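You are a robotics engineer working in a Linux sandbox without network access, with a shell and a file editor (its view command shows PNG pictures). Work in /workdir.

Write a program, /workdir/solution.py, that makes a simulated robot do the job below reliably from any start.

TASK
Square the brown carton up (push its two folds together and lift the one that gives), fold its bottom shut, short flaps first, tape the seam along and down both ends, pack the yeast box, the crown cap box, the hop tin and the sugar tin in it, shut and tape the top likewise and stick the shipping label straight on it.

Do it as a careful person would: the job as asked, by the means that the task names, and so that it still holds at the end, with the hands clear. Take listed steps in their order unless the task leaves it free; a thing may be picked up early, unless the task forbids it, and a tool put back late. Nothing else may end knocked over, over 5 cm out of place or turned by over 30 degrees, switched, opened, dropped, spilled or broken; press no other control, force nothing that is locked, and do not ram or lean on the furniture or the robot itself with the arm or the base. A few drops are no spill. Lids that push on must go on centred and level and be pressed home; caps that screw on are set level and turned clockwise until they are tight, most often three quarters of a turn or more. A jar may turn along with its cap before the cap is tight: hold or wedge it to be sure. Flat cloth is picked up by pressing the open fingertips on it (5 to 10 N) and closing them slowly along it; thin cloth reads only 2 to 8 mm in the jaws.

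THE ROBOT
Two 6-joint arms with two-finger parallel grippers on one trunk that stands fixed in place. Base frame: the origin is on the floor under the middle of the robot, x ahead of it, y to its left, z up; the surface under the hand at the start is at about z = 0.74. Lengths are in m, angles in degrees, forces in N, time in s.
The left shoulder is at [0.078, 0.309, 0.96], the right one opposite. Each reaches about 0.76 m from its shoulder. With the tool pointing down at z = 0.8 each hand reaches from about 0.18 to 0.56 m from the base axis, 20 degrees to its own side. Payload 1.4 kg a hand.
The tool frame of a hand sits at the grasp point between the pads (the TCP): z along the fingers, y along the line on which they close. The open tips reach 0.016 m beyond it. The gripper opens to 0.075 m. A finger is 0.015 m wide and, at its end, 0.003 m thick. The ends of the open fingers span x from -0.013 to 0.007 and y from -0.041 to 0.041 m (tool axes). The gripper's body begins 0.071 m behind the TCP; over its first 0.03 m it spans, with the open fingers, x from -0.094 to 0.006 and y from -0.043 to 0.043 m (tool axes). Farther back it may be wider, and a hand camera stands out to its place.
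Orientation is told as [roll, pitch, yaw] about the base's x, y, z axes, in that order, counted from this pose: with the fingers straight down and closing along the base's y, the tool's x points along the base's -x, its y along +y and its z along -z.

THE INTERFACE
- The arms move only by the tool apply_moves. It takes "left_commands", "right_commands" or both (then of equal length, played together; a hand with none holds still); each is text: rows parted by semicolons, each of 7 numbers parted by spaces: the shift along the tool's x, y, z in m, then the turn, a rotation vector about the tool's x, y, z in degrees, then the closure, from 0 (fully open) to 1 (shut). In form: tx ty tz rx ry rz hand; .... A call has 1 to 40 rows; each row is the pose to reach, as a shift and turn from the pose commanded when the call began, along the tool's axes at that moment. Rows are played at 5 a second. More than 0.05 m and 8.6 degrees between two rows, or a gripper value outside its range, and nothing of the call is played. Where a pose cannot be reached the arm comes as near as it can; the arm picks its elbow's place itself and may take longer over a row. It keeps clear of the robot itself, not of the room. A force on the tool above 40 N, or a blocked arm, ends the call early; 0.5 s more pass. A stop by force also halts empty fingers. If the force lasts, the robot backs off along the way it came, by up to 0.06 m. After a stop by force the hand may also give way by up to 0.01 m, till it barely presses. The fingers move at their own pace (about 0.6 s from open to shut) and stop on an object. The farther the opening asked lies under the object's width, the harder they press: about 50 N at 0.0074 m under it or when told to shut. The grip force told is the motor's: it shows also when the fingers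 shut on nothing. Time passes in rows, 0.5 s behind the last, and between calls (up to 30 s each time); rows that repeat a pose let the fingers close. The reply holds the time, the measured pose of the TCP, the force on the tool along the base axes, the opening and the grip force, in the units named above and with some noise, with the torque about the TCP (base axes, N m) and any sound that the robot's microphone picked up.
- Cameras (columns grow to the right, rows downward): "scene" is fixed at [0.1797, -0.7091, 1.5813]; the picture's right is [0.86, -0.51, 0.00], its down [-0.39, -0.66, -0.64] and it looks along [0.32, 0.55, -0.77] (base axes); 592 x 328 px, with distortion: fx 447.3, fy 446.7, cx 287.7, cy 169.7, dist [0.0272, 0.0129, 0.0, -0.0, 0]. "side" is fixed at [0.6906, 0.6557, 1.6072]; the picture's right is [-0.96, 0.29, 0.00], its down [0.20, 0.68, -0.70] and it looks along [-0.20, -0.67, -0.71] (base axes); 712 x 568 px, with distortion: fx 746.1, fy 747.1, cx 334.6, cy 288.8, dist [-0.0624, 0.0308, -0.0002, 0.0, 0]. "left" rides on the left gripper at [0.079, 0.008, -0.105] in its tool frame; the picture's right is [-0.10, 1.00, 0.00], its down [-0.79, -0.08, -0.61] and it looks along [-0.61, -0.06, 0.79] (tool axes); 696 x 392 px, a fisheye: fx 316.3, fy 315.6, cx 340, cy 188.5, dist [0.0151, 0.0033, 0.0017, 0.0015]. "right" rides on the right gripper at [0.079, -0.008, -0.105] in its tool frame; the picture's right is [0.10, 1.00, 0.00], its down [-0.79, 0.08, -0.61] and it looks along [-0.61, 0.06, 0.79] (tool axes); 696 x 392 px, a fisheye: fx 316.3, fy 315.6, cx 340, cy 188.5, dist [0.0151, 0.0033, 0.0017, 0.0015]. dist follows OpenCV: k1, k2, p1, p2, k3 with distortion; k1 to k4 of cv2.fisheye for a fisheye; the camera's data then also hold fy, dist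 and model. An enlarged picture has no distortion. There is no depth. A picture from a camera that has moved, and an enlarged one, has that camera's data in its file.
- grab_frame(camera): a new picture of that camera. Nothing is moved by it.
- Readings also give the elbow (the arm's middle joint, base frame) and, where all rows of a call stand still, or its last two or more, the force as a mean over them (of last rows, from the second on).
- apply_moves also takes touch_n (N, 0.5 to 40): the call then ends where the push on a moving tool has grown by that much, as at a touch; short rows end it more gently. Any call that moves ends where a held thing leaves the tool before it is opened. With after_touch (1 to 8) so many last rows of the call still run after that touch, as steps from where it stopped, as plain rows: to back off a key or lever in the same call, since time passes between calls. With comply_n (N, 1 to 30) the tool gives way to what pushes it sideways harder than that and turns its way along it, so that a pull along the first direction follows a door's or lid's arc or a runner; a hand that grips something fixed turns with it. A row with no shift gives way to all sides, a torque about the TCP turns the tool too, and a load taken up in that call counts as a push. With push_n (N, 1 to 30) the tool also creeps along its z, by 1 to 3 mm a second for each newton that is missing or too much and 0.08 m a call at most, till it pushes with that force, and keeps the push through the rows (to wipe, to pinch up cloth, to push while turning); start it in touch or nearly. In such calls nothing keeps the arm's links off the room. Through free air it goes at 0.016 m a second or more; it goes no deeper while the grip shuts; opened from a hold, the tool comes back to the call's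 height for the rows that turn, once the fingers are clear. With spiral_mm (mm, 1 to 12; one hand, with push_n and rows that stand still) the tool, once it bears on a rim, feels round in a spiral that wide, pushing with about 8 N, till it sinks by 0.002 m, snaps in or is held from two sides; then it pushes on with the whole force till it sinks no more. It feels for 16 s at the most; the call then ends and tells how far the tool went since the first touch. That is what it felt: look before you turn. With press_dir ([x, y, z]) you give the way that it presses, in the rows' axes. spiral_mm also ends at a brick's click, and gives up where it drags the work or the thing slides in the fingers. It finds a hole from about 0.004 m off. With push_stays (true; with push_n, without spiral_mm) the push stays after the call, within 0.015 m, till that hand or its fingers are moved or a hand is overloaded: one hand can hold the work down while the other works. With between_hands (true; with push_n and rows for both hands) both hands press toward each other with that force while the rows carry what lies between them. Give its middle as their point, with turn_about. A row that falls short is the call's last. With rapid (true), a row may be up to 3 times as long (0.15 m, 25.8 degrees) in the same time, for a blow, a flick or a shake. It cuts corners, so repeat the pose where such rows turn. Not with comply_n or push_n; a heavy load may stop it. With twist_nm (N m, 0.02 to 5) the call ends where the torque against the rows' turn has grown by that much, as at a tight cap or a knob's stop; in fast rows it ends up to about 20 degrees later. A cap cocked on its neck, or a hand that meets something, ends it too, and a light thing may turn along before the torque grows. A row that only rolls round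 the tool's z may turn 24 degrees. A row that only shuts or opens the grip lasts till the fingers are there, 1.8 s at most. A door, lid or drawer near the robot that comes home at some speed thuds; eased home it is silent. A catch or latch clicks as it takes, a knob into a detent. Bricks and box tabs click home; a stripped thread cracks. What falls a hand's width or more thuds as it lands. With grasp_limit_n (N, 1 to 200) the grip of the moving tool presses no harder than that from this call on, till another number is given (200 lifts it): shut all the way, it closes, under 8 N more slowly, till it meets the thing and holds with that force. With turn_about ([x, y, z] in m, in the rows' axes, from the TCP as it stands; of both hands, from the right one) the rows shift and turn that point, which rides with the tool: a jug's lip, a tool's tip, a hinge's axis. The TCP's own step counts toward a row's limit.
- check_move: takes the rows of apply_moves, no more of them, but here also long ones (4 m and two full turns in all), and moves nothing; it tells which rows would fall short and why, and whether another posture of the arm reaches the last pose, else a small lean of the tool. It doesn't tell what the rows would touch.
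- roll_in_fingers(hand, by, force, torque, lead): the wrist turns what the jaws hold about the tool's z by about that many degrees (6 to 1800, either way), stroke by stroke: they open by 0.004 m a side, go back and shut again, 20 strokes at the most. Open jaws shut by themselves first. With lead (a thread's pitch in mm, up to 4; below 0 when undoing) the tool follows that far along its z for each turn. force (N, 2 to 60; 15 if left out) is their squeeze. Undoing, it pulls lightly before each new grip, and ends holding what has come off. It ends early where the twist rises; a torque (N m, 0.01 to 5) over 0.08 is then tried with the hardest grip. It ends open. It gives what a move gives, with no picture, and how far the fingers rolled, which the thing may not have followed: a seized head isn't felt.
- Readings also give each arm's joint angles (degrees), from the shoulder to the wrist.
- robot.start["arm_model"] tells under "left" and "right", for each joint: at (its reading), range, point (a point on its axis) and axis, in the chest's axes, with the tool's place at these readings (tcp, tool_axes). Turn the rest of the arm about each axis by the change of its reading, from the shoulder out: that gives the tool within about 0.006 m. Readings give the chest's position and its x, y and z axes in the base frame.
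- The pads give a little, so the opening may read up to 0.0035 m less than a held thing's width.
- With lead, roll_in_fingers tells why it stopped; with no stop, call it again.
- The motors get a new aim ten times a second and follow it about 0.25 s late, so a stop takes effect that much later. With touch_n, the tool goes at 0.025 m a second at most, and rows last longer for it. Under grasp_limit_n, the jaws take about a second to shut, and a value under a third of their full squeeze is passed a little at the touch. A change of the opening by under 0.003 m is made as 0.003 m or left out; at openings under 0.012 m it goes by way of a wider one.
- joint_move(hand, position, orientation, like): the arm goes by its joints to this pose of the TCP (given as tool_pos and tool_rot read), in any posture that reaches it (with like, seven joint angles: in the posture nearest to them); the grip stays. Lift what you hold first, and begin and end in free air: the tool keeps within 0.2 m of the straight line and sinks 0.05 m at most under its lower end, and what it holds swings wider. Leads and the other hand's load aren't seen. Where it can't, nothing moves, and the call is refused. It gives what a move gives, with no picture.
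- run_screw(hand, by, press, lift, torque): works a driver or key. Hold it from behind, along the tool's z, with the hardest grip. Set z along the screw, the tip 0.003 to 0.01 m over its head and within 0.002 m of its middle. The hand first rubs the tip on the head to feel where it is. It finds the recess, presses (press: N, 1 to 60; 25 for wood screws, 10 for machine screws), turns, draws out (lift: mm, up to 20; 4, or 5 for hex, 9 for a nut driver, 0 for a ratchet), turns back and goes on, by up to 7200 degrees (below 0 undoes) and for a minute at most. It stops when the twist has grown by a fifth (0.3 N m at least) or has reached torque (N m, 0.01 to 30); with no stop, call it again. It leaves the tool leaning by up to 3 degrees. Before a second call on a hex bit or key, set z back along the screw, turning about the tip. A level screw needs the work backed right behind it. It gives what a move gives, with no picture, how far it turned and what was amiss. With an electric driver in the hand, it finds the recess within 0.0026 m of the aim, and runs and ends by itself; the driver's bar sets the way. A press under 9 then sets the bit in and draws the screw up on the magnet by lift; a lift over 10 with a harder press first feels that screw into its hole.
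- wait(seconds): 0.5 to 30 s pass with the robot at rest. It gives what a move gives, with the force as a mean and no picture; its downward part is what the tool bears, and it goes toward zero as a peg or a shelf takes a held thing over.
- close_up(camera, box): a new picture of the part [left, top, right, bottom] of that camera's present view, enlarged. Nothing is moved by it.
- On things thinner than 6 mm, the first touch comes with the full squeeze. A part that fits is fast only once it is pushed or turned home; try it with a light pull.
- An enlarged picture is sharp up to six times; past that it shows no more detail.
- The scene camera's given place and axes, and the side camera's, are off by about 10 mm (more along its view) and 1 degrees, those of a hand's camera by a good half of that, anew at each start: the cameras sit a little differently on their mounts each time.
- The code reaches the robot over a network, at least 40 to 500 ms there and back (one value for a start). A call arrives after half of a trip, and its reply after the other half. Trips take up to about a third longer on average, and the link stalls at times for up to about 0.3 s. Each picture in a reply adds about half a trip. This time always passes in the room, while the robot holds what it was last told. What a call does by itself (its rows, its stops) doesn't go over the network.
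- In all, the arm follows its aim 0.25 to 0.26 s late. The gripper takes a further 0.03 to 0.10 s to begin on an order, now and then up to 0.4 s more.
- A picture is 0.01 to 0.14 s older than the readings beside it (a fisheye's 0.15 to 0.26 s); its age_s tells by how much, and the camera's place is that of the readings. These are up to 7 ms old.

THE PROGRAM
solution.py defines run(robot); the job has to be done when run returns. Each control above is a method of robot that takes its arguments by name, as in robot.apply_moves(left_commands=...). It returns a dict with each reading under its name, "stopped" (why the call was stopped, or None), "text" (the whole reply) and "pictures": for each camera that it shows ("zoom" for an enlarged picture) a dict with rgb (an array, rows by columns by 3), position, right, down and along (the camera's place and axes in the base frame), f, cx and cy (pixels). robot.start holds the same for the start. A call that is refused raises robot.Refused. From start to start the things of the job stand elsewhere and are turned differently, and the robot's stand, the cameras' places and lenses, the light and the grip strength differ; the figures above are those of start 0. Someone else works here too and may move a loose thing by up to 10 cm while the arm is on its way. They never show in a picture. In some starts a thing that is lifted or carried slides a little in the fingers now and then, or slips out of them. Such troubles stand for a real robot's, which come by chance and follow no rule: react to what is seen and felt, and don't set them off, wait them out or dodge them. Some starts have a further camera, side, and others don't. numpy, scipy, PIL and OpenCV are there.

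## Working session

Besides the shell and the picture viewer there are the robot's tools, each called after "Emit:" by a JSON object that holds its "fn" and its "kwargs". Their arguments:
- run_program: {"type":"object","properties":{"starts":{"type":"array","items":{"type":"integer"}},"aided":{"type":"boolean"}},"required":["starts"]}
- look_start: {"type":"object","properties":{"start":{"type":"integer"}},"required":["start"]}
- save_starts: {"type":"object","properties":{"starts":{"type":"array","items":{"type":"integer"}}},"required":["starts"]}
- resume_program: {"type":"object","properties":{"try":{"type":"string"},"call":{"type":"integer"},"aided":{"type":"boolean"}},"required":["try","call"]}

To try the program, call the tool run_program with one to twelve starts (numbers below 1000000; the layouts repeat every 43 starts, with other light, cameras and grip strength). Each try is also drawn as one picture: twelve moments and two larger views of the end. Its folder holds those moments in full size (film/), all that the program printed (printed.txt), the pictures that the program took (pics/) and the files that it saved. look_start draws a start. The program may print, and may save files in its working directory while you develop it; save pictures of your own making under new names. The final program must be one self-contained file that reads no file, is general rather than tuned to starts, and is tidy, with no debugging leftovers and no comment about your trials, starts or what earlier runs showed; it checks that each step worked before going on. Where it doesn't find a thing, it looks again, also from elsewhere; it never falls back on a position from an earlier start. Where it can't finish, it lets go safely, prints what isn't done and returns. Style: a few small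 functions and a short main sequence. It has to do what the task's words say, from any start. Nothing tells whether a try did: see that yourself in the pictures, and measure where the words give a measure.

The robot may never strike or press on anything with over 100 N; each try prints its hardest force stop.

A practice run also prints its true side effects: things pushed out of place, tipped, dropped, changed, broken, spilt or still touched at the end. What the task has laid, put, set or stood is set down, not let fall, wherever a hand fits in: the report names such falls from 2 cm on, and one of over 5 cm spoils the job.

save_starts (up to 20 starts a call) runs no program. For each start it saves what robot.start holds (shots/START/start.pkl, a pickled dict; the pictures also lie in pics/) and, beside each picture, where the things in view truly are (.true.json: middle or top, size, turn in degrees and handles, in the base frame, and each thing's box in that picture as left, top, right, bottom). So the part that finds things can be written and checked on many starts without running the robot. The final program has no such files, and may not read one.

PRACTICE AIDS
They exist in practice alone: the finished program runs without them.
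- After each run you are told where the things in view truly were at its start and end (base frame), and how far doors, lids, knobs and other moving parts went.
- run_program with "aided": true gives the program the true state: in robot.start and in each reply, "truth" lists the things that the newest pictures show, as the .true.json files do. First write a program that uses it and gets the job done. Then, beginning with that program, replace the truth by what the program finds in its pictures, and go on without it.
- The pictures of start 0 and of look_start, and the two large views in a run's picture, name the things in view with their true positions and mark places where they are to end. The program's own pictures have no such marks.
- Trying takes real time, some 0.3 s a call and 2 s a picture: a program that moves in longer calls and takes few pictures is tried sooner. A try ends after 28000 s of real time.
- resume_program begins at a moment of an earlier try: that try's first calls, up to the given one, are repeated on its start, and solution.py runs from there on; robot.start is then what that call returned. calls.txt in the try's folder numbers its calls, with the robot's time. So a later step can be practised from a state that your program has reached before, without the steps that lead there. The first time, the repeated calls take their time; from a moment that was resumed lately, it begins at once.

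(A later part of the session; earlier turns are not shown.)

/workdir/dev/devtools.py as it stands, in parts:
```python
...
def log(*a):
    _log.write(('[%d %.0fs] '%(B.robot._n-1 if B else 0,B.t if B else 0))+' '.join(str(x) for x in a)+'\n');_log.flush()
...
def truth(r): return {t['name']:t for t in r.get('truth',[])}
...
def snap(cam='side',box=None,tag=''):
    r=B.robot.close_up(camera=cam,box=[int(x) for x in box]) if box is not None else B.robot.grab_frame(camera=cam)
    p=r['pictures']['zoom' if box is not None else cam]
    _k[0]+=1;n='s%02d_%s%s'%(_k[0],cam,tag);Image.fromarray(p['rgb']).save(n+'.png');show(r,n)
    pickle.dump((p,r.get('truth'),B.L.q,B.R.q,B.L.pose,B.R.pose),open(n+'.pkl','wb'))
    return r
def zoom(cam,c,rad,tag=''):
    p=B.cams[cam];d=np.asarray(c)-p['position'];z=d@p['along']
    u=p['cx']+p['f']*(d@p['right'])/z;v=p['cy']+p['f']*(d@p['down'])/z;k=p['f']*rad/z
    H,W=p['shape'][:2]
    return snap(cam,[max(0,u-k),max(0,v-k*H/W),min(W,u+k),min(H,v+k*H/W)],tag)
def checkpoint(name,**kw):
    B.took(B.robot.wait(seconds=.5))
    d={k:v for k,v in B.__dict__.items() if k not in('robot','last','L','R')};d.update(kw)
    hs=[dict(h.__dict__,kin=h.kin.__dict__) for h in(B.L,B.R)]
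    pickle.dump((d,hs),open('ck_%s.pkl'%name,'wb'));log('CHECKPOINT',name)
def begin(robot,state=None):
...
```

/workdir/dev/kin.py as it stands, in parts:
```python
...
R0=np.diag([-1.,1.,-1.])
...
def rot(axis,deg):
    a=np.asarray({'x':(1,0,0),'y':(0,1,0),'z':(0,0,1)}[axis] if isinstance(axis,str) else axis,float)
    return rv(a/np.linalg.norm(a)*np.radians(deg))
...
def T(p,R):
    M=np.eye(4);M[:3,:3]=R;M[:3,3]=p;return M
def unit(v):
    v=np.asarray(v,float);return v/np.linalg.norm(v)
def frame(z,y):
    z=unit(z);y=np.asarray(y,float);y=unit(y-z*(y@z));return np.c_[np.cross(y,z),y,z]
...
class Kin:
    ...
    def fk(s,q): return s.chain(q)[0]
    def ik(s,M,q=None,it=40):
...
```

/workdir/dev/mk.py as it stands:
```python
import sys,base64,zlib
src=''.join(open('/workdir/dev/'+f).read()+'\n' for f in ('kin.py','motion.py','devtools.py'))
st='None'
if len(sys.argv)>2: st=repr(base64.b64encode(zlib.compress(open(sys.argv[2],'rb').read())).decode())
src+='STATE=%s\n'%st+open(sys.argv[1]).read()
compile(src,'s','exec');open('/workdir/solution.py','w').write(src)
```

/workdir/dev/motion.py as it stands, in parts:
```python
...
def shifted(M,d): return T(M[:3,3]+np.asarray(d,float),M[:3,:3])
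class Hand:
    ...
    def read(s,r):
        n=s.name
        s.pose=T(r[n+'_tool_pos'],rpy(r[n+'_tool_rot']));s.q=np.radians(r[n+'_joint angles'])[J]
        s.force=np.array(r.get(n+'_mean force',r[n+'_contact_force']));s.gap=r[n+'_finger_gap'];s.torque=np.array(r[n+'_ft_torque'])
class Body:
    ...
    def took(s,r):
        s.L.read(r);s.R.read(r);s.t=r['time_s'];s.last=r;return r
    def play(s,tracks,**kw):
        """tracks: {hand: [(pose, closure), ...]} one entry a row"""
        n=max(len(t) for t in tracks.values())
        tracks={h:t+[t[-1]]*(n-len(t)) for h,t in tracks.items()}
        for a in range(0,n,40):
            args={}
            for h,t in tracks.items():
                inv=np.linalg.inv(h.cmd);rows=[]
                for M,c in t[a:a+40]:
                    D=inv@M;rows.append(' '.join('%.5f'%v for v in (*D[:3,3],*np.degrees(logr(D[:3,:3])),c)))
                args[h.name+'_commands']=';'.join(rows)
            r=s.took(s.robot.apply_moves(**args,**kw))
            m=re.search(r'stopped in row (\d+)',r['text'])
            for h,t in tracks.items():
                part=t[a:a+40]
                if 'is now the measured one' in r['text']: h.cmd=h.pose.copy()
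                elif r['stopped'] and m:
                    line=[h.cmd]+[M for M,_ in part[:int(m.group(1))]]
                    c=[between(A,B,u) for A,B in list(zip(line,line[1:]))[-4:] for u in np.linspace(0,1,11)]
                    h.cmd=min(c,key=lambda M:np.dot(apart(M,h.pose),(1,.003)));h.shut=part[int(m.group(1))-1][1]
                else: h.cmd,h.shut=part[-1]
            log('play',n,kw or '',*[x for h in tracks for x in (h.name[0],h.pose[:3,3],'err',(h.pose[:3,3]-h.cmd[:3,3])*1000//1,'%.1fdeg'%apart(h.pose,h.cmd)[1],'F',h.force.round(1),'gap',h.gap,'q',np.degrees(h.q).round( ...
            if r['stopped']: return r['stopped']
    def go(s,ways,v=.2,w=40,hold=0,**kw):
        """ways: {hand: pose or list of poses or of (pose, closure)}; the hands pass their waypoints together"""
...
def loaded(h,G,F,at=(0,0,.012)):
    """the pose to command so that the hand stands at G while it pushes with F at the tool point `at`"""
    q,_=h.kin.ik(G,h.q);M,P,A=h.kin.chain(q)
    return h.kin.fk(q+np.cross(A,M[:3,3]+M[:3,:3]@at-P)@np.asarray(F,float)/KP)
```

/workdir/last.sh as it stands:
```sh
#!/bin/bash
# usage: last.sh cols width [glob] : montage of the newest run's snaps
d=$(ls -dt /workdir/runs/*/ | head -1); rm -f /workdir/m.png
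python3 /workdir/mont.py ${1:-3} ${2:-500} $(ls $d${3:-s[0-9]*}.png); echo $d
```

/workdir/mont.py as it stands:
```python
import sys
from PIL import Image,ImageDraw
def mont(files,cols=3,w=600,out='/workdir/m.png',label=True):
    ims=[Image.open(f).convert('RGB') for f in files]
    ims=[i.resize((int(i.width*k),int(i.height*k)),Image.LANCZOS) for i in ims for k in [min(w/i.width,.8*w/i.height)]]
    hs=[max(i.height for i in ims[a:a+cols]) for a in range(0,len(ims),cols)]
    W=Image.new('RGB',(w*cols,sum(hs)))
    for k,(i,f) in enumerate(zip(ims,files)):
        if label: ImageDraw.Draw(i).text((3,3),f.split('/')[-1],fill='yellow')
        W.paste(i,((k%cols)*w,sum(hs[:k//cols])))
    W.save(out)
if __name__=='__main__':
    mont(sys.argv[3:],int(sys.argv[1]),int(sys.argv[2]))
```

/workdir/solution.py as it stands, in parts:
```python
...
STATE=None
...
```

View /workdir/m.png

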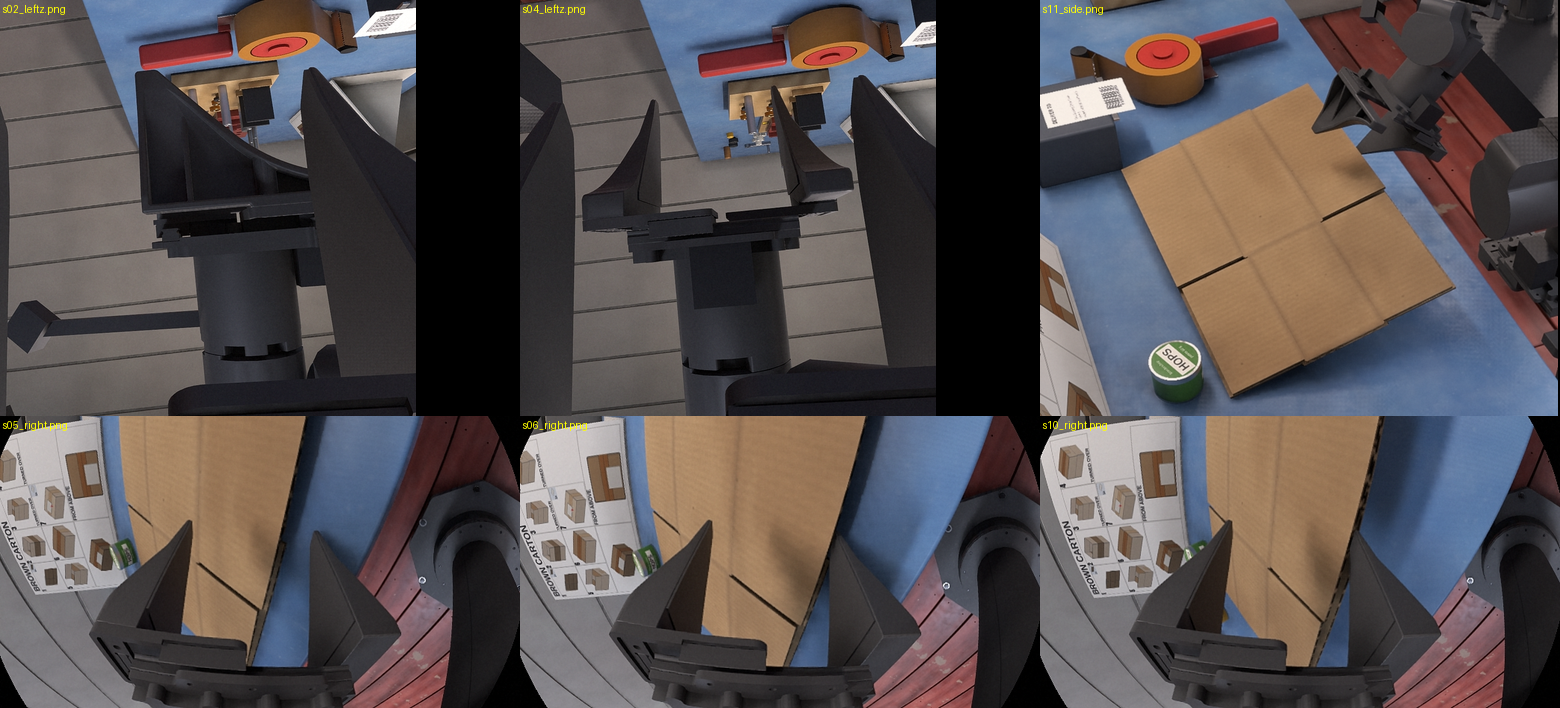

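```bash
cd /workdir/dev; cat > e1.py <<'E'
def run(robot):
    B=begin(robot,STATE);L,R=B.L,B.R
    x=.38;yl=.145;yr=-.265
    RL=frame((0,0,-1),(-1,0,0));RR=frame((0,0,-1),(1,0,0))
    def tip(p,R): return T(np.array(p)-R@(.007,0,.016),R)
    B.go({L:tip((x,yl+.02,.85),RL),R:tip((x,yr-.02,.85),RR)})
    ML=rot('x',-12)@RL;MR=rot('x',8)@RR
    B.go({L:tip((x,yl+.02,.745),ML),R:tip((x,yr-.02,.745),MR)})
    GL=tip((x,yl-.002,.738),ML);GR=tip((x,yr+.002,.738),MR)
    B.go({L:GL,R:GR},v=.05,hold=1)
    def sq(f,zl,zr):
        d=unit((0,.41,zl-zr))*f;k=f*.0004
        return {L:loaded(L,shifted(GL,(0,-k,zl)),-d),R:loaded(R,shifted(GR,(0,k,zr)),d)}
    B.go(sq(6,0,0),v=.1)
    B.go(sq(6,0,.035),v=.1)
    checkpoint('a')
    B.go(sq(22,0,.035),v=.1)
    for i in range(14):
        B.took(robot.wait(seconds=4));log(L.pose[:3,3],R.pose[:3,3],L.force,R.force)
        t=truth(zoom('side',(x,-.06,.8),.3))
        if max(t[n]['now'] for n in t if 'left wall' in n or 'right wall' in n)>25: checkpoint('b');break
E
python3 mk.py e1.py
```

```text
(no output)
```

Emit:
{"fn": "run_program", "kwargs": {"starts": [38], "aided": true}}

```text
start 38: the program ran to its end; ended at 81 s after 35 calls; force stops 0; side effects: kit carton is still touched; kit carton right is still touched; kit carton left is still touched; picture: runs/013_start38/film.png
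truly, at the start (base frame, m): brown carton middle [0.38, 0.025, 0.742], turned -90.0 degrees; yeast box middle [0.315, 0.433, 0.755], turned -161.0 degrees; brown carton inside top [0.335, 0.025, 0.828], turned -90.0 degrees; crown cap box middle [0.236, 0.269, 0.76], turned 10.0 degrees; hop tin middle [0.569, 0.211, 0.76], turned 140.0 degrees; sugar tin middle [0.422, 0.325, 0.759], turned -135.0 degrees; shipping label middle [0.565, -0.33, 0.815], turned -90.0 degrees; brown carton front bottom flap middle [0.286, 0.025, 0.742], turned to 0.0 degrees (shut 90.0, open 0.0); brown carton left bottom flap middle [0.29, 0.06, 0.749], turned to 0.0 degrees (shut 90.0, open 0.0); brown carton back bottom flap middle [0.286, -0.145, 0.752], turned to 0.0 degrees (shut 90.0, open 0.0); brown carton left wall middle [0.38, 0.06, 0.749], turned to 2.0 degrees (shut 90.0, open 0.0); brown carton back wall middle [0.38, -0.145, 0.752], turned to 178.0 degrees (shut 90.0, open 0.0); brown carton right bottom flap middle [0.29, -0.18, 0.745], turned to -0.0 degrees (shut 90.0, open 0.0); brown carton right wall middle [0.38, -0.18, 0.745], turned to 2.0 degrees (shut 90.0, open 0.0); brown carton front top flap middle [0.474, 0.025, 0.742], turned to 0.0 degrees (shut 90.0, open 0.0); brown carton left top flap middle [0.47, 0.06, 0.749], turned to 0.0 degrees (shut 90.0, open 0.0)
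truly, at the end (base frame, m): brown carton middle [0.382, 0.021, 0.749], turned -90.0 degrees; yeast box middle [0.315, 0.433, 0.755], turned -161.0 degrees; brown carton inside top [0.338, 0.027, 0.836], turned -90.0 degrees; crown cap box middle [0.236, 0.269, 0.76], turned 10.0 degrees; hop tin middle [0.569, 0.211, 0.76], turned 140.0 degrees; sugar tin middle [0.422, 0.325, 0.759], turned -135.0 degrees; shipping label middle [0.565, -0.33, 0.815], turned -90.0 degrees; brown carton right wall middle [0.381, -0.183, 0.765], turned to 2.1 degrees (shut 90.0, open 0.0); brown carton left wall middle [0.383, 0.057, 0.754], turned to 2.1 degrees (shut 90.0, open 0.0); brown carton back wall middle [0.381, -0.147, 0.77], turned to 177.9 degrees (shut 90.0, open 0.0); brown carton right top flap middle [0.471, -0.184, 0.765], turned to -0.0 degrees (shut 90.0, open 0.0); brown carton left bottom flap middle [0.293, 0.058, 0.754], turned to 0.0 degrees (shut 90.0, open 0.0); brown carton left top flap middle [0.473, 0.056, 0.754], turned to 0.0 degrees (shut 90.0, open 0.0); brown carton right bottom flap middle [0.291, -0.182, 0.765], turned to -0.0 degrees (shut 90.0, open 0.0); brown carton back top flap middle [0.475, -0.148, 0.77], turned to 0.0 degrees (shut 90.0, open 0.0); brown carton front bottom flap middle [0.289, 0.022, 0.749], turned to -0.0 degrees (shut 90.0, open 0.0)
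truly, parts that move: brown carton front bottom flap turns from 90 (shut) to 0 (open) degrees: 0 at the start, 0 to 0 on the way, -0 at the end; brown carton left bottom flap turns from 90 (shut) to 0 (open) degrees: 0 at the start, 0 to 0 on the way, 0 at the end; brown carton back bottom flap turns from 90 (shut) to 0 (open) degrees: 0 at the start, 0 to 0 on the way, 0 at the end; brown carton left wall turns from 90 (shut) to 0 (open) degrees: 2 at the start, 2 to 2.1 on the way, 2.1 at the end; brown carton back wall turns from 90 (shut) to 0 (open) degrees: 178 at the start, 177.9 to 178 on the way, 177.9 at the end; brown carton right bottom flap turns from 90 (shut) to 0 (open) degrees: -0 at the start, -0 to -0 on the way, -0 at the end; brown carton right wall turns from 90 (shut) to 0 (open) degrees: 2 at the start, 2 to 2.1 on the way, 2.1 at the end; brown carton front top flap turns from 90 (shut) to 0 (open) degrees: 0 at the start, 0 to 0 on the way, 0 at the end
```

```bash
cd /workdir; d=$(ls -dt runs/*/ | head -1); tail -n +6 $d/log.txt | cut -c1-220
```

```text
[6 9s] CHECKPOINT a
[7 11s] play 4  l [0.382 0.144 0.757] err [ -4.  79. -43.] 20.1deg F [-6.7 20.7  1.6] gap 0.0751 q [ 13  34 121  22  78 103] r [ 0.38  -0.268  0.785] err [ 19. -77. -25.] 19.0deg F [  0.8 -21.6   0.2] gap 0.0751 q [ -6  
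[8 15s] [0.382 0.144 0.757] [ 0.381 -0.269  0.785] [-1.   21.57  0.86] [  0.71 -21.63   0.46]
[9 15s]    s01_side brown carton [0.382, 0.022, 0.749] y-90.0 t4; bw 177.9; lw 2.1; rw 2.1
[10 20s] [0.382 0.144 0.757] [ 0.381 -0.269  0.785] [-0.86 21.41  0.5 ] [  0.64 -21.44   0.54]
[11 20s]    s02_side brown carton [0.382, 0.022, 0.749] y-90.0 t4; bw 177.9; lw 2.1; rw 2.1
[12 25s] [0.382 0.144 0.757] [ 0.381 -0.269  0.785] [-0.91 21.21  0.36] [  0.63 -21.53   0.63]
[13 25s]    s03_side brown carton [0.382, 0.022, 0.749] y-90.0 t4; bw 177.9; lw 2.1; rw 2.1
[14 30s] [0.382 0.143 0.757] [ 0.381 -0.269  0.785] [-0.59 21.37  0.39] [  0.65 -21.43   0.52]
[15 30s]    s04_side brown carton [0.382, 0.022, 0.749] y-90.0 t4; bw 177.9; lw 2.1; rw 2.1
[16 36s] [0.382 0.143 0.757] [ 0.381 -0.269  0.785] [-0.65 21.16  0.29] [  0.6  -21.36   0.61]
[17 36s]    s05_side brown carton [0.382, 0.022, 0.749] y-90.0 t4; bw 177.9; lw 2.1; rw 2.1
[18 40s] [0.382 0.143 0.757] [ 0.381 -0.269  0.785] [-0.62 21.12  0.43] [  0.73 -21.1    0.49]
[19 40s]    s06_side brown carton [0.382, 0.022, 0.749] y-90.0 t4; bw 177.9; lw 2.1; rw 2.1
[20 46s] [0.383 0.143 0.757] [ 0.381 -0.269  0.784] [-0.5  21.01  0.48] [  0.65 -21.12   0.63]
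[21 46s]    s07_side brown carton [0.382, 0.022, 0.749] y-90.0 t4; bw 177.9; lw 2.1; rw 2.1
[22 51s] [0.383 0.143 0.757] [ 0.381 -0.269  0.784] [-0.44 21.07  0.48] [  0.53 -21.03   0.56]
[23 51s]    s08_side brown carton [0.382, 0.022, 0.749] y-90.0 t4; bw 177.9; lw 2.1; rw 2.1
[24 56s] [0.383 0.143 0.757] [ 0.381 -0.269  0.784] [-0.54 21.1   0.66] [  0.62 -21.15   0.62]
[25 56s]    s09_side brown carton [0.382, 0.022, 0.749] y-90.0 t4; bw 177.9; lw 2.1; rw 2.1
[26 61s] [0.383 0.143 0.757] [ 0.381 -0.269  0.784] [-0.4  20.91  0.65] [  0.52 -20.94   0.67]
[27 61s]    s10_side brown carton [0.382, 0.022, 0.749] y-90.0 t4; bw 177.9; lw 2.1; rw 2.1
[28 66s] [0.383 0.143 0.757] [ 0.381 -0.269  0.784] [-0.33 20.88  0.65] [  0.67 -21.14   0.57]
[29 66s]    s11_side brown carton [0.382, 0.022, 0.749] y-90.0 t4; bw 177.9; lw 2.1; rw 2.1
[30 71s] [0.383 0.143 0.757] [ 0.381 -0.269  0.784] [-0.34 20.9   0.52] [  0.56 -20.88   0.63]
[31 71s]    s12_side brown carton [0.382, 0.022, 0.749] y-90.0 t4; bw 177.9; lw 2.1; rw 2.1
[32 76s] [0.383 0.143 0.757] [ 0.381 -0.269  0.784] [-0.4  20.76  0.66] [  0.62 -20.96   0.6 ]
[33 76s]    s13_side brown carton [0.382, 0.022, 0.749] y-90.0 t4; bw 177.9; lw 2.1; rw 2.1
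[34 81s] [0.383 0.143 0.757] [ 0.381 -0.269  0.784] [-0.41 20.79  0.61] [  0.58 -20.98   0.59]
[35 81s]    s14_side brown carton [0.382, 0.021, 0.749] y-90.0 t4; bw 177.9; lw 2.1; rw 2.1
```

```bash
cd /workdir/dev; cat > e3.py <<'E'
def run(robot):
    B=begin(robot,STATE);L,R=B.L,B.R
    M=rot('y',-40)@rot('z',90)@R0
    def tip(p): return T(np.array(p)-M@(0,.0375,.016),M)
    y=-.16
    B.go({R:[tip((x,y,z)) for x,z in((.356,.752),(.364,.765),(.372,.785),(.38,.81))]},v=.05)
    snap('side')
    B.took(robot.wait(seconds=10));snap('side')
    B.go({R:[tip((.372,y,.785)),tip((.364,y,.765)),tip((.365,y,.742))]},v=.05)
    snap('side')
    ML=rot('x',-30)@frame((0,0,-1),(-1,0,0))
    B.go({L:[T((.49,-.03,.85),ML),T((.49,-.03,.78),ML)]})
    B.go({L:T((.49,-.03,.745),ML)},v=.05)
    snap('side')
    for x,z in((.372,.765),(.382,.785),(.40,.805)):
        B.go({R:tip((x,y,z))},v=.03,hold=1)
        zoom('side',(.45,-.1,.8),.2)
    B.go({R:tip((.32,y,.77))},v=.1,hold=1)
    zoom('side',(.45,-.1,.8),.2)
    B.took(robot.wait(seconds=5));snap('side')
E
python3 mk.py e3.py ../runs/012_start5/ck_c.pkl
```

```text
(no output)
```

Emit:
{"fn": "resume_program", "kwargs": {"try": "012_start5", "call": 14, "aided": true}}

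```text
start 5: the program ran to its end; ended at 59 s after 19 calls; force stops 0; side effects: none; picture: runs/014_start5/film.png
truly, at the start (base frame, m): brown carton middle [0.48, -0.025, 0.742], turned -90.0 degrees; yeast box middle [0.635, 0.355, 0.755], turned -146.0 degrees; brown carton inside top [0.435, -0.025, 0.828], turned -90.0 degrees; crown cap box middle [0.475, 0.292, 0.76], turned 67.0 degrees; hop tin middle [0.674, 0.058, 0.76], turned -66.0 degrees; sugar tin middle [0.636, 0.208, 0.759], turned 87.0 degrees; shipping label middle [0.665, -0.38, 0.815], turned -90.0 degrees; brown carton back bottom flap middle [0.386, -0.195, 0.752], turned to 0.0 degrees (shut 90.0, open 0.0); brown carton front bottom flap middle [0.386, -0.025, 0.742], turned to 0.0 degrees (shut 90.0, open 0.0); brown carton left bottom flap middle [0.39, 0.01, 0.749], turned to 0.0 degrees (shut 90.0, open 0.0); brown carton right bottom flap middle [0.39, -0.23, 0.745], turned to -0.0 degrees (shut 90.0, open 0.0); brown carton back wall middle [0.48, -0.195, 0.752], turned to 178.0 degrees (shut 90.0, open 0.0); brown carton left wall middle [0.48, 0.01, 0.749], turned to 2.0 degrees (shut 90.0, open 0.0); brown carton right wall middle [0.48, -0.23, 0.745], turned to 2.0 degrees (shut 90.0, open 0.0); brown carton back top flap middle [0.574, -0.195, 0.752], turned to 0.0 degrees (shut 90.0, open 0.0); brown carton front top flap middle [0.574, -0.025, 0.742], turned to 0.0 degrees (shut 90.0, open 0.0)
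truly, at the end (base frame, m): brown carton middle [0.5, -0.022, 0.742], turned -88.0 degrees; yeast box middle [0.635, 0.355, 0.755], turned -146.0 degrees; brown carton inside top [0.455, -0.024, 0.829], turned -88.0 degrees; crown cap box middle [0.475, 0.292, 0.76], turned 67.0 degrees; hop tin middle [0.674, 0.058, 0.76], turned -66.0 degrees; sugar tin middle [0.636, 0.208, 0.759], turned 87.0 degrees; shipping label middle [0.665, -0.38, 0.815], turned -90.0 degrees; brown carton left wall middle [0.499, 0.013, 0.749], turned to 2.0 degrees (shut 90.0, open 0.0); brown carton back bottom flap middle [0.412, -0.195, 0.751], turned to 0.5 degrees (shut 90.0, open 0.0); brown carton front bottom flap middle [0.406, -0.025, 0.742], turned to 0.1 degrees (shut 90.0, open 0.0); brown carton left bottom flap middle [0.409, 0.01, 0.748], turned to 0.2 degrees (shut 90.0, open 0.0); brown carton right bottom flap middle [0.417, -0.23, 0.745], turned to -0.1 degrees (shut 90.0, open 0.0); brown carton left top flap middle [0.589, 0.016, 0.749], turned to -0.0 degrees (shut 90.0, open 0.0); brown carton front top flap middle [0.594, -0.019, 0.742], turned to 0.3 degrees (shut 90.0, open 0.0); brown carton back wall middle [0.505, -0.192, 0.752], turned to 178.0 degrees (shut 90.0, open 0.0); brown carton right wall middle [0.507, -0.227, 0.745], turned to 2.0 degrees (shut 90.0, open 0.0)
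truly, parts that move: brown carton back bottom flap turns from 90 (shut) to 0 (open) degrees: 0 at the start, -0.9 to 0.5 on the way, 0.5 at the end; brown carton front bottom flap turns from 90 (shut) to 0 (open) degrees: 0 at the start, 0 to 0.1 on the way, 0.1 at the end; brown carton left bottom flap turns from 90 (shut) to 0 (open) degrees: 0 at the start, 0 to 0.2 on the way, 0.2 at the end; brown carton right bottom flap turns from 90 (shut) to 0 (open) degrees: -0 at the start, -0.1 to -0 on the way, -0.1 at the end; brown carton back wall turns from 90 (shut) to 0 (open) degrees: 178 at the start, 177.7 to 178 on the way, 178 at the end; brown carton left wall turns from 90 (shut) to 0 (open) degrees: 2 at the start, 2 to 2.3 on the way, 2 at the end; brown carton right wall turns from 90 (shut) to 0 (open) degrees: 2 at the start, 2 to 2.3 on the way, 2 at the end; brown carton back top flap turns from 90 (shut) to 0 (open) degrees: 0 at the start, 0 to 0 on the way, 0 at the end
```

```bash
cd /workdir; d=$(ls -dt runs/*/ | head -1); cat $d/log.txt | cut -c1-180; ./last.sh 4 360 's0[5-8]*'
```

```text
[1 24s] play 10  r [ 0.394 -0.163  0.842] err [-5. -3. -5.] 1.0deg F [ 0.4  0.9 -3.7] gap 0.075 q [ 39  14 137  -3 114 -58]
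[2 24s]    s01_side brown carton [0.498, -0.023, 0.772] y-88.0 t13; bw 177.7; lw 2.3; rw 2.3
[4 35s]    s02_side brown carton [0.498, -0.023, 0.772] y-88.0 t13; bw 177.7; lw 2.3; rw 2.3
[5 38s] play 9  r [ 0.386 -0.159  0.785] err [2. 1. 7.] 1.1deg F [-1.9 -0.3  5.6] gap 0.075 q [ 40  25 142 -21 115 -57]
[6 38s]    s03_side brown carton [0.5, -0.022, 0.742] y-88.0 t0; bw 178.0; lw 2.0; rw 2.0
[7 42s] play 14  l [ 0.49  -0.025  0.853] err [-1.  4. 72.] 1.0deg F [ 2.  -1.3  0.6] gap 0.075 q [ 25  50  73  43  63 118] left hand out of reach, approached as far as the arm can
[8 43s] play 4  l [ 0.491 -0.026  0.819] err [ 0.  4. 73.] 1.0deg F [-2.6  1.5  2.2] gap 0.075 q [ 25  53  75  38  63 118]
[9 43s]    s04_side brown carton [0.5, -0.022, 0.742] y-88.0 t0; bw 178.0; lw 2.0; rw 2.0
[10 46s] play 6  r [ 0.389 -0.162  0.8  ] err [-2. -2. -2.] 0.4deg F [-0.4  0.4 -2.1] gap 0.075 q [ 40  22 141 -15 114 -58]
[11 46s]    s05_side brown carton [0.5, -0.022, 0.742] y-88.0 t0; bw 178.0; lw 2.0; rw 2.0
[12 48s] play 5  r [ 0.399 -0.161  0.819] err [-2. -1. -3.] 0.4deg F [-0.8  0.2 -0.9] gap 0.075 q [ 38  19 138 -10 114 -59]
[13 48s]    s06_side brown carton [0.5, -0.022, 0.742] y-88.0 t0; bw 178.0; lw 2.0; rw 2.0
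[14 50s] play 6  r [ 0.417 -0.161  0.839] err [-2. -1. -3.] 0.4deg F [-0.2 -0.7 -1.3] gap 0.075 q [ 36  17 134  -5 113 -60]
[15 50s]    s07_side brown carton [0.5, -0.022, 0.742] y-88.0 t0; bw 178.0; lw 2.0; rw 2.0
[16 52s] play 6  r [ 0.338 -0.16   0.805] err [-1.  0. -2.] 0.6deg F [ 0.5  0.1 -0.4] gap 0.075 q [ 47  15 148 -13 118 -51]
[17 52s]    s08_side brown carton [0.5, -0.022, 0.742] y-88.0 t0; bw 178.0; lw 2.0; rw 2.0
[19 59s]    s09_side brown carton [0.5, -0.022, 0.742] y-88.0 t0; bw 178.0; lw 2.0; rw 2.0
/workdir/runs/014_start5/
```

View /workdir/m.png

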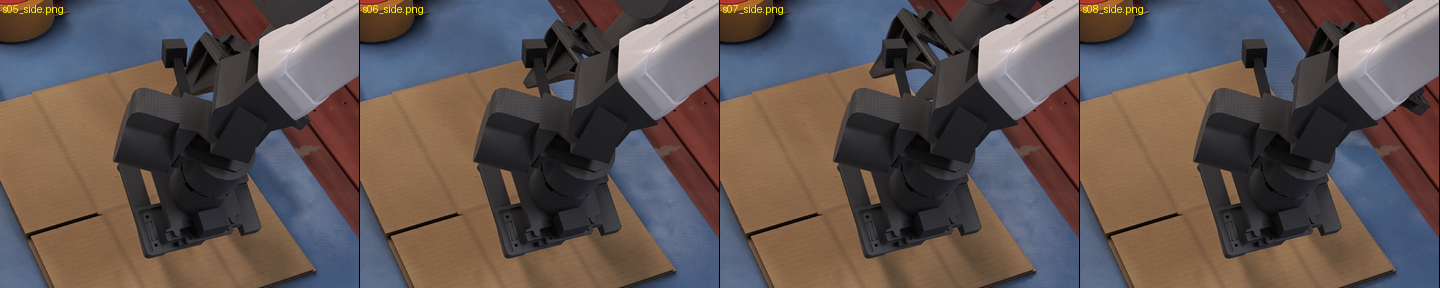

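```bash
cd /workdir/dev; cat > dry.py <<'E'
"""kinematic dry run of /workdir/solution.py: python3 dry.py START"""
import sys,pickle,os,numpy as np,io
os.makedirs('/tmp/dry',exist_ok=True);os.chdir('/tmp/dry');open('log.txt','w').close()
ns={};exec(compile(open('/workdir/solution.py').read(),'sol','exec'),ns)
st=pickle.load(open(f'/workdir/shots/{sys.argv[1]}/start.pkl','rb'))
class Fake:
    class Refused(Exception): pass
    def __init__(s): s.start=st;s._n=1;s.t=0;s.m=None
    def init(s):
        if s.m is None:
            B=ns['B'];s.m={h.name:[h.kin,h.q.copy(),h.cmd.copy(),0] for h in(B.L,B.R)}
    def reply(s):
        s.init();s._n+=1;r=dict(text='',stopped=None,time_s=s.t,pictures={},truth=[])
        for n,(k,q,c,g) in s.m.items():
            M=k.fk(q);r.update({n+'_tool_pos':M[:3,3],n+'_tool_rot':ns['to_rpy'](M[:3,:3]),n+'_joint angles':np.insert(np.degrees(q),2,0),n+'_contact_force':[0,0,0],n+'_ft_torque':[0,0,0],n+'_finger_gap':.075*(1-g),n+'_grip_force':0})
        return r
    def apply_moves(s,**kw):
        s.init()
        for n in s.m:
            if n+'_commands' not in kw: continue
            k,q,c,g=s.m[n];worst=(0,)
            rows=[np.array(x.split(),float) for x in kw[n+'_commands'].split(';')]
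            for i,x in enumerate(rows):
                M=c@ns['T'](x[:3],ns['rv'](np.radians(x[3:6])));q,e=k.ik(M,q)
                if e>worst[0]: worst=(e,i+1,len(rows),np.degrees(q).round(),M[:3,3])
            if worst[0]>.002: print('call',s._n,n,'SHORT',*worst)
            s.m[n]=[k,q,M,x[6]]
        s.t+=len(rows)/5+.7;return s.reply()
    def wait(s,seconds): s.t+=seconds;return s.reply()
    def joint_move(s,hand,position,orientation,like=None):
        s.init();k,q,c,g=s.m[hand];M=ns['T'](position,ns['rpy'](orientation))
        q,e=k.ik(M,q if like is None else np.radians(like)[ns['J']],200)
        if e>.002: print('call',s._n,hand,'JUMP SHORT',e)
        s.m[hand]=[k,q,M,g];s.t+=2;return s.reply()
    def grab_frame(s,camera):
        r=s.reply();r['pictures']={camera:st['pictures'][camera]};return r
    def close_up(s,camera,box):
        r=s.reply();r['pictures']={'zoom':st['pictures'][camera]};return r
f=Fake();ns['run'](f);print('dry ok: %d calls, %.0f s'%(f._n-1,f.t))
E
cat > e3.py <<'E'
def run(robot):
    B=begin(robot,STATE);L,R=B.L,B.R
    def Mr(el): return rot('y',el-90)@rot('z',90)@R0
    def tip(p,M): return T(np.array(p)-M@(0,0,.016),M)
    y=-.15;xh=.4295;ML=rot('x',-20)@rot('z',-30)@R0
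    B.go({R:(tip((.325,y,.82),Mr(50)),1),L:(tip((.49,-.03,.82),ML),1)})
    B.go({R:tip((.325,y,.74),Mr(50)),L:tip((.49,-.03,.735),ML)},v=.1)
    B.go({R:tip((.355,y,.738),Mr(50))},v=.03,hold=1)
    checkpoint('c')
    def arc(a,r=.072): return tip((xh-r*np.cos(np.radians(a)),y,.746+r*np.sin(np.radians(a))),Mr(50+max(0,a-30)/3))
    a0=0
    for a1 in(20,45,80):
        B.go({R:[arc(a) for a in np.arange(a0+5,a1+1,5)]},v=.05,hold=1);snap('side')
        a0=a1-15
        B.go({R:[arc(a) for a in np.arange(a1,a0-1,-5)]},v=.05,hold=1);snap('side')
    B.go({R:[arc(a) for a in np.arange(a0,10,-5)]},v=.08,hold=1);zoom('side',(.45,-.1,.8),.2)
    B.took(robot.wait(seconds=5));snap('side')
    checkpoint('d')
E
python3 mk.py e3.py; python3 dry.py 5
```

```text
call 1 left SHORT 0.010479715557675844 16 16 [32. 82.  4. 82. 73.  3.] [ 0.49  -0.025  0.835]
call 2 left SHORT 0.0061809406591152435 1 5 [32. 83.  8. 78. 73.  3.] [ 0.49  -0.025  0.818]
dry ok: 21 calls, 29 s
```

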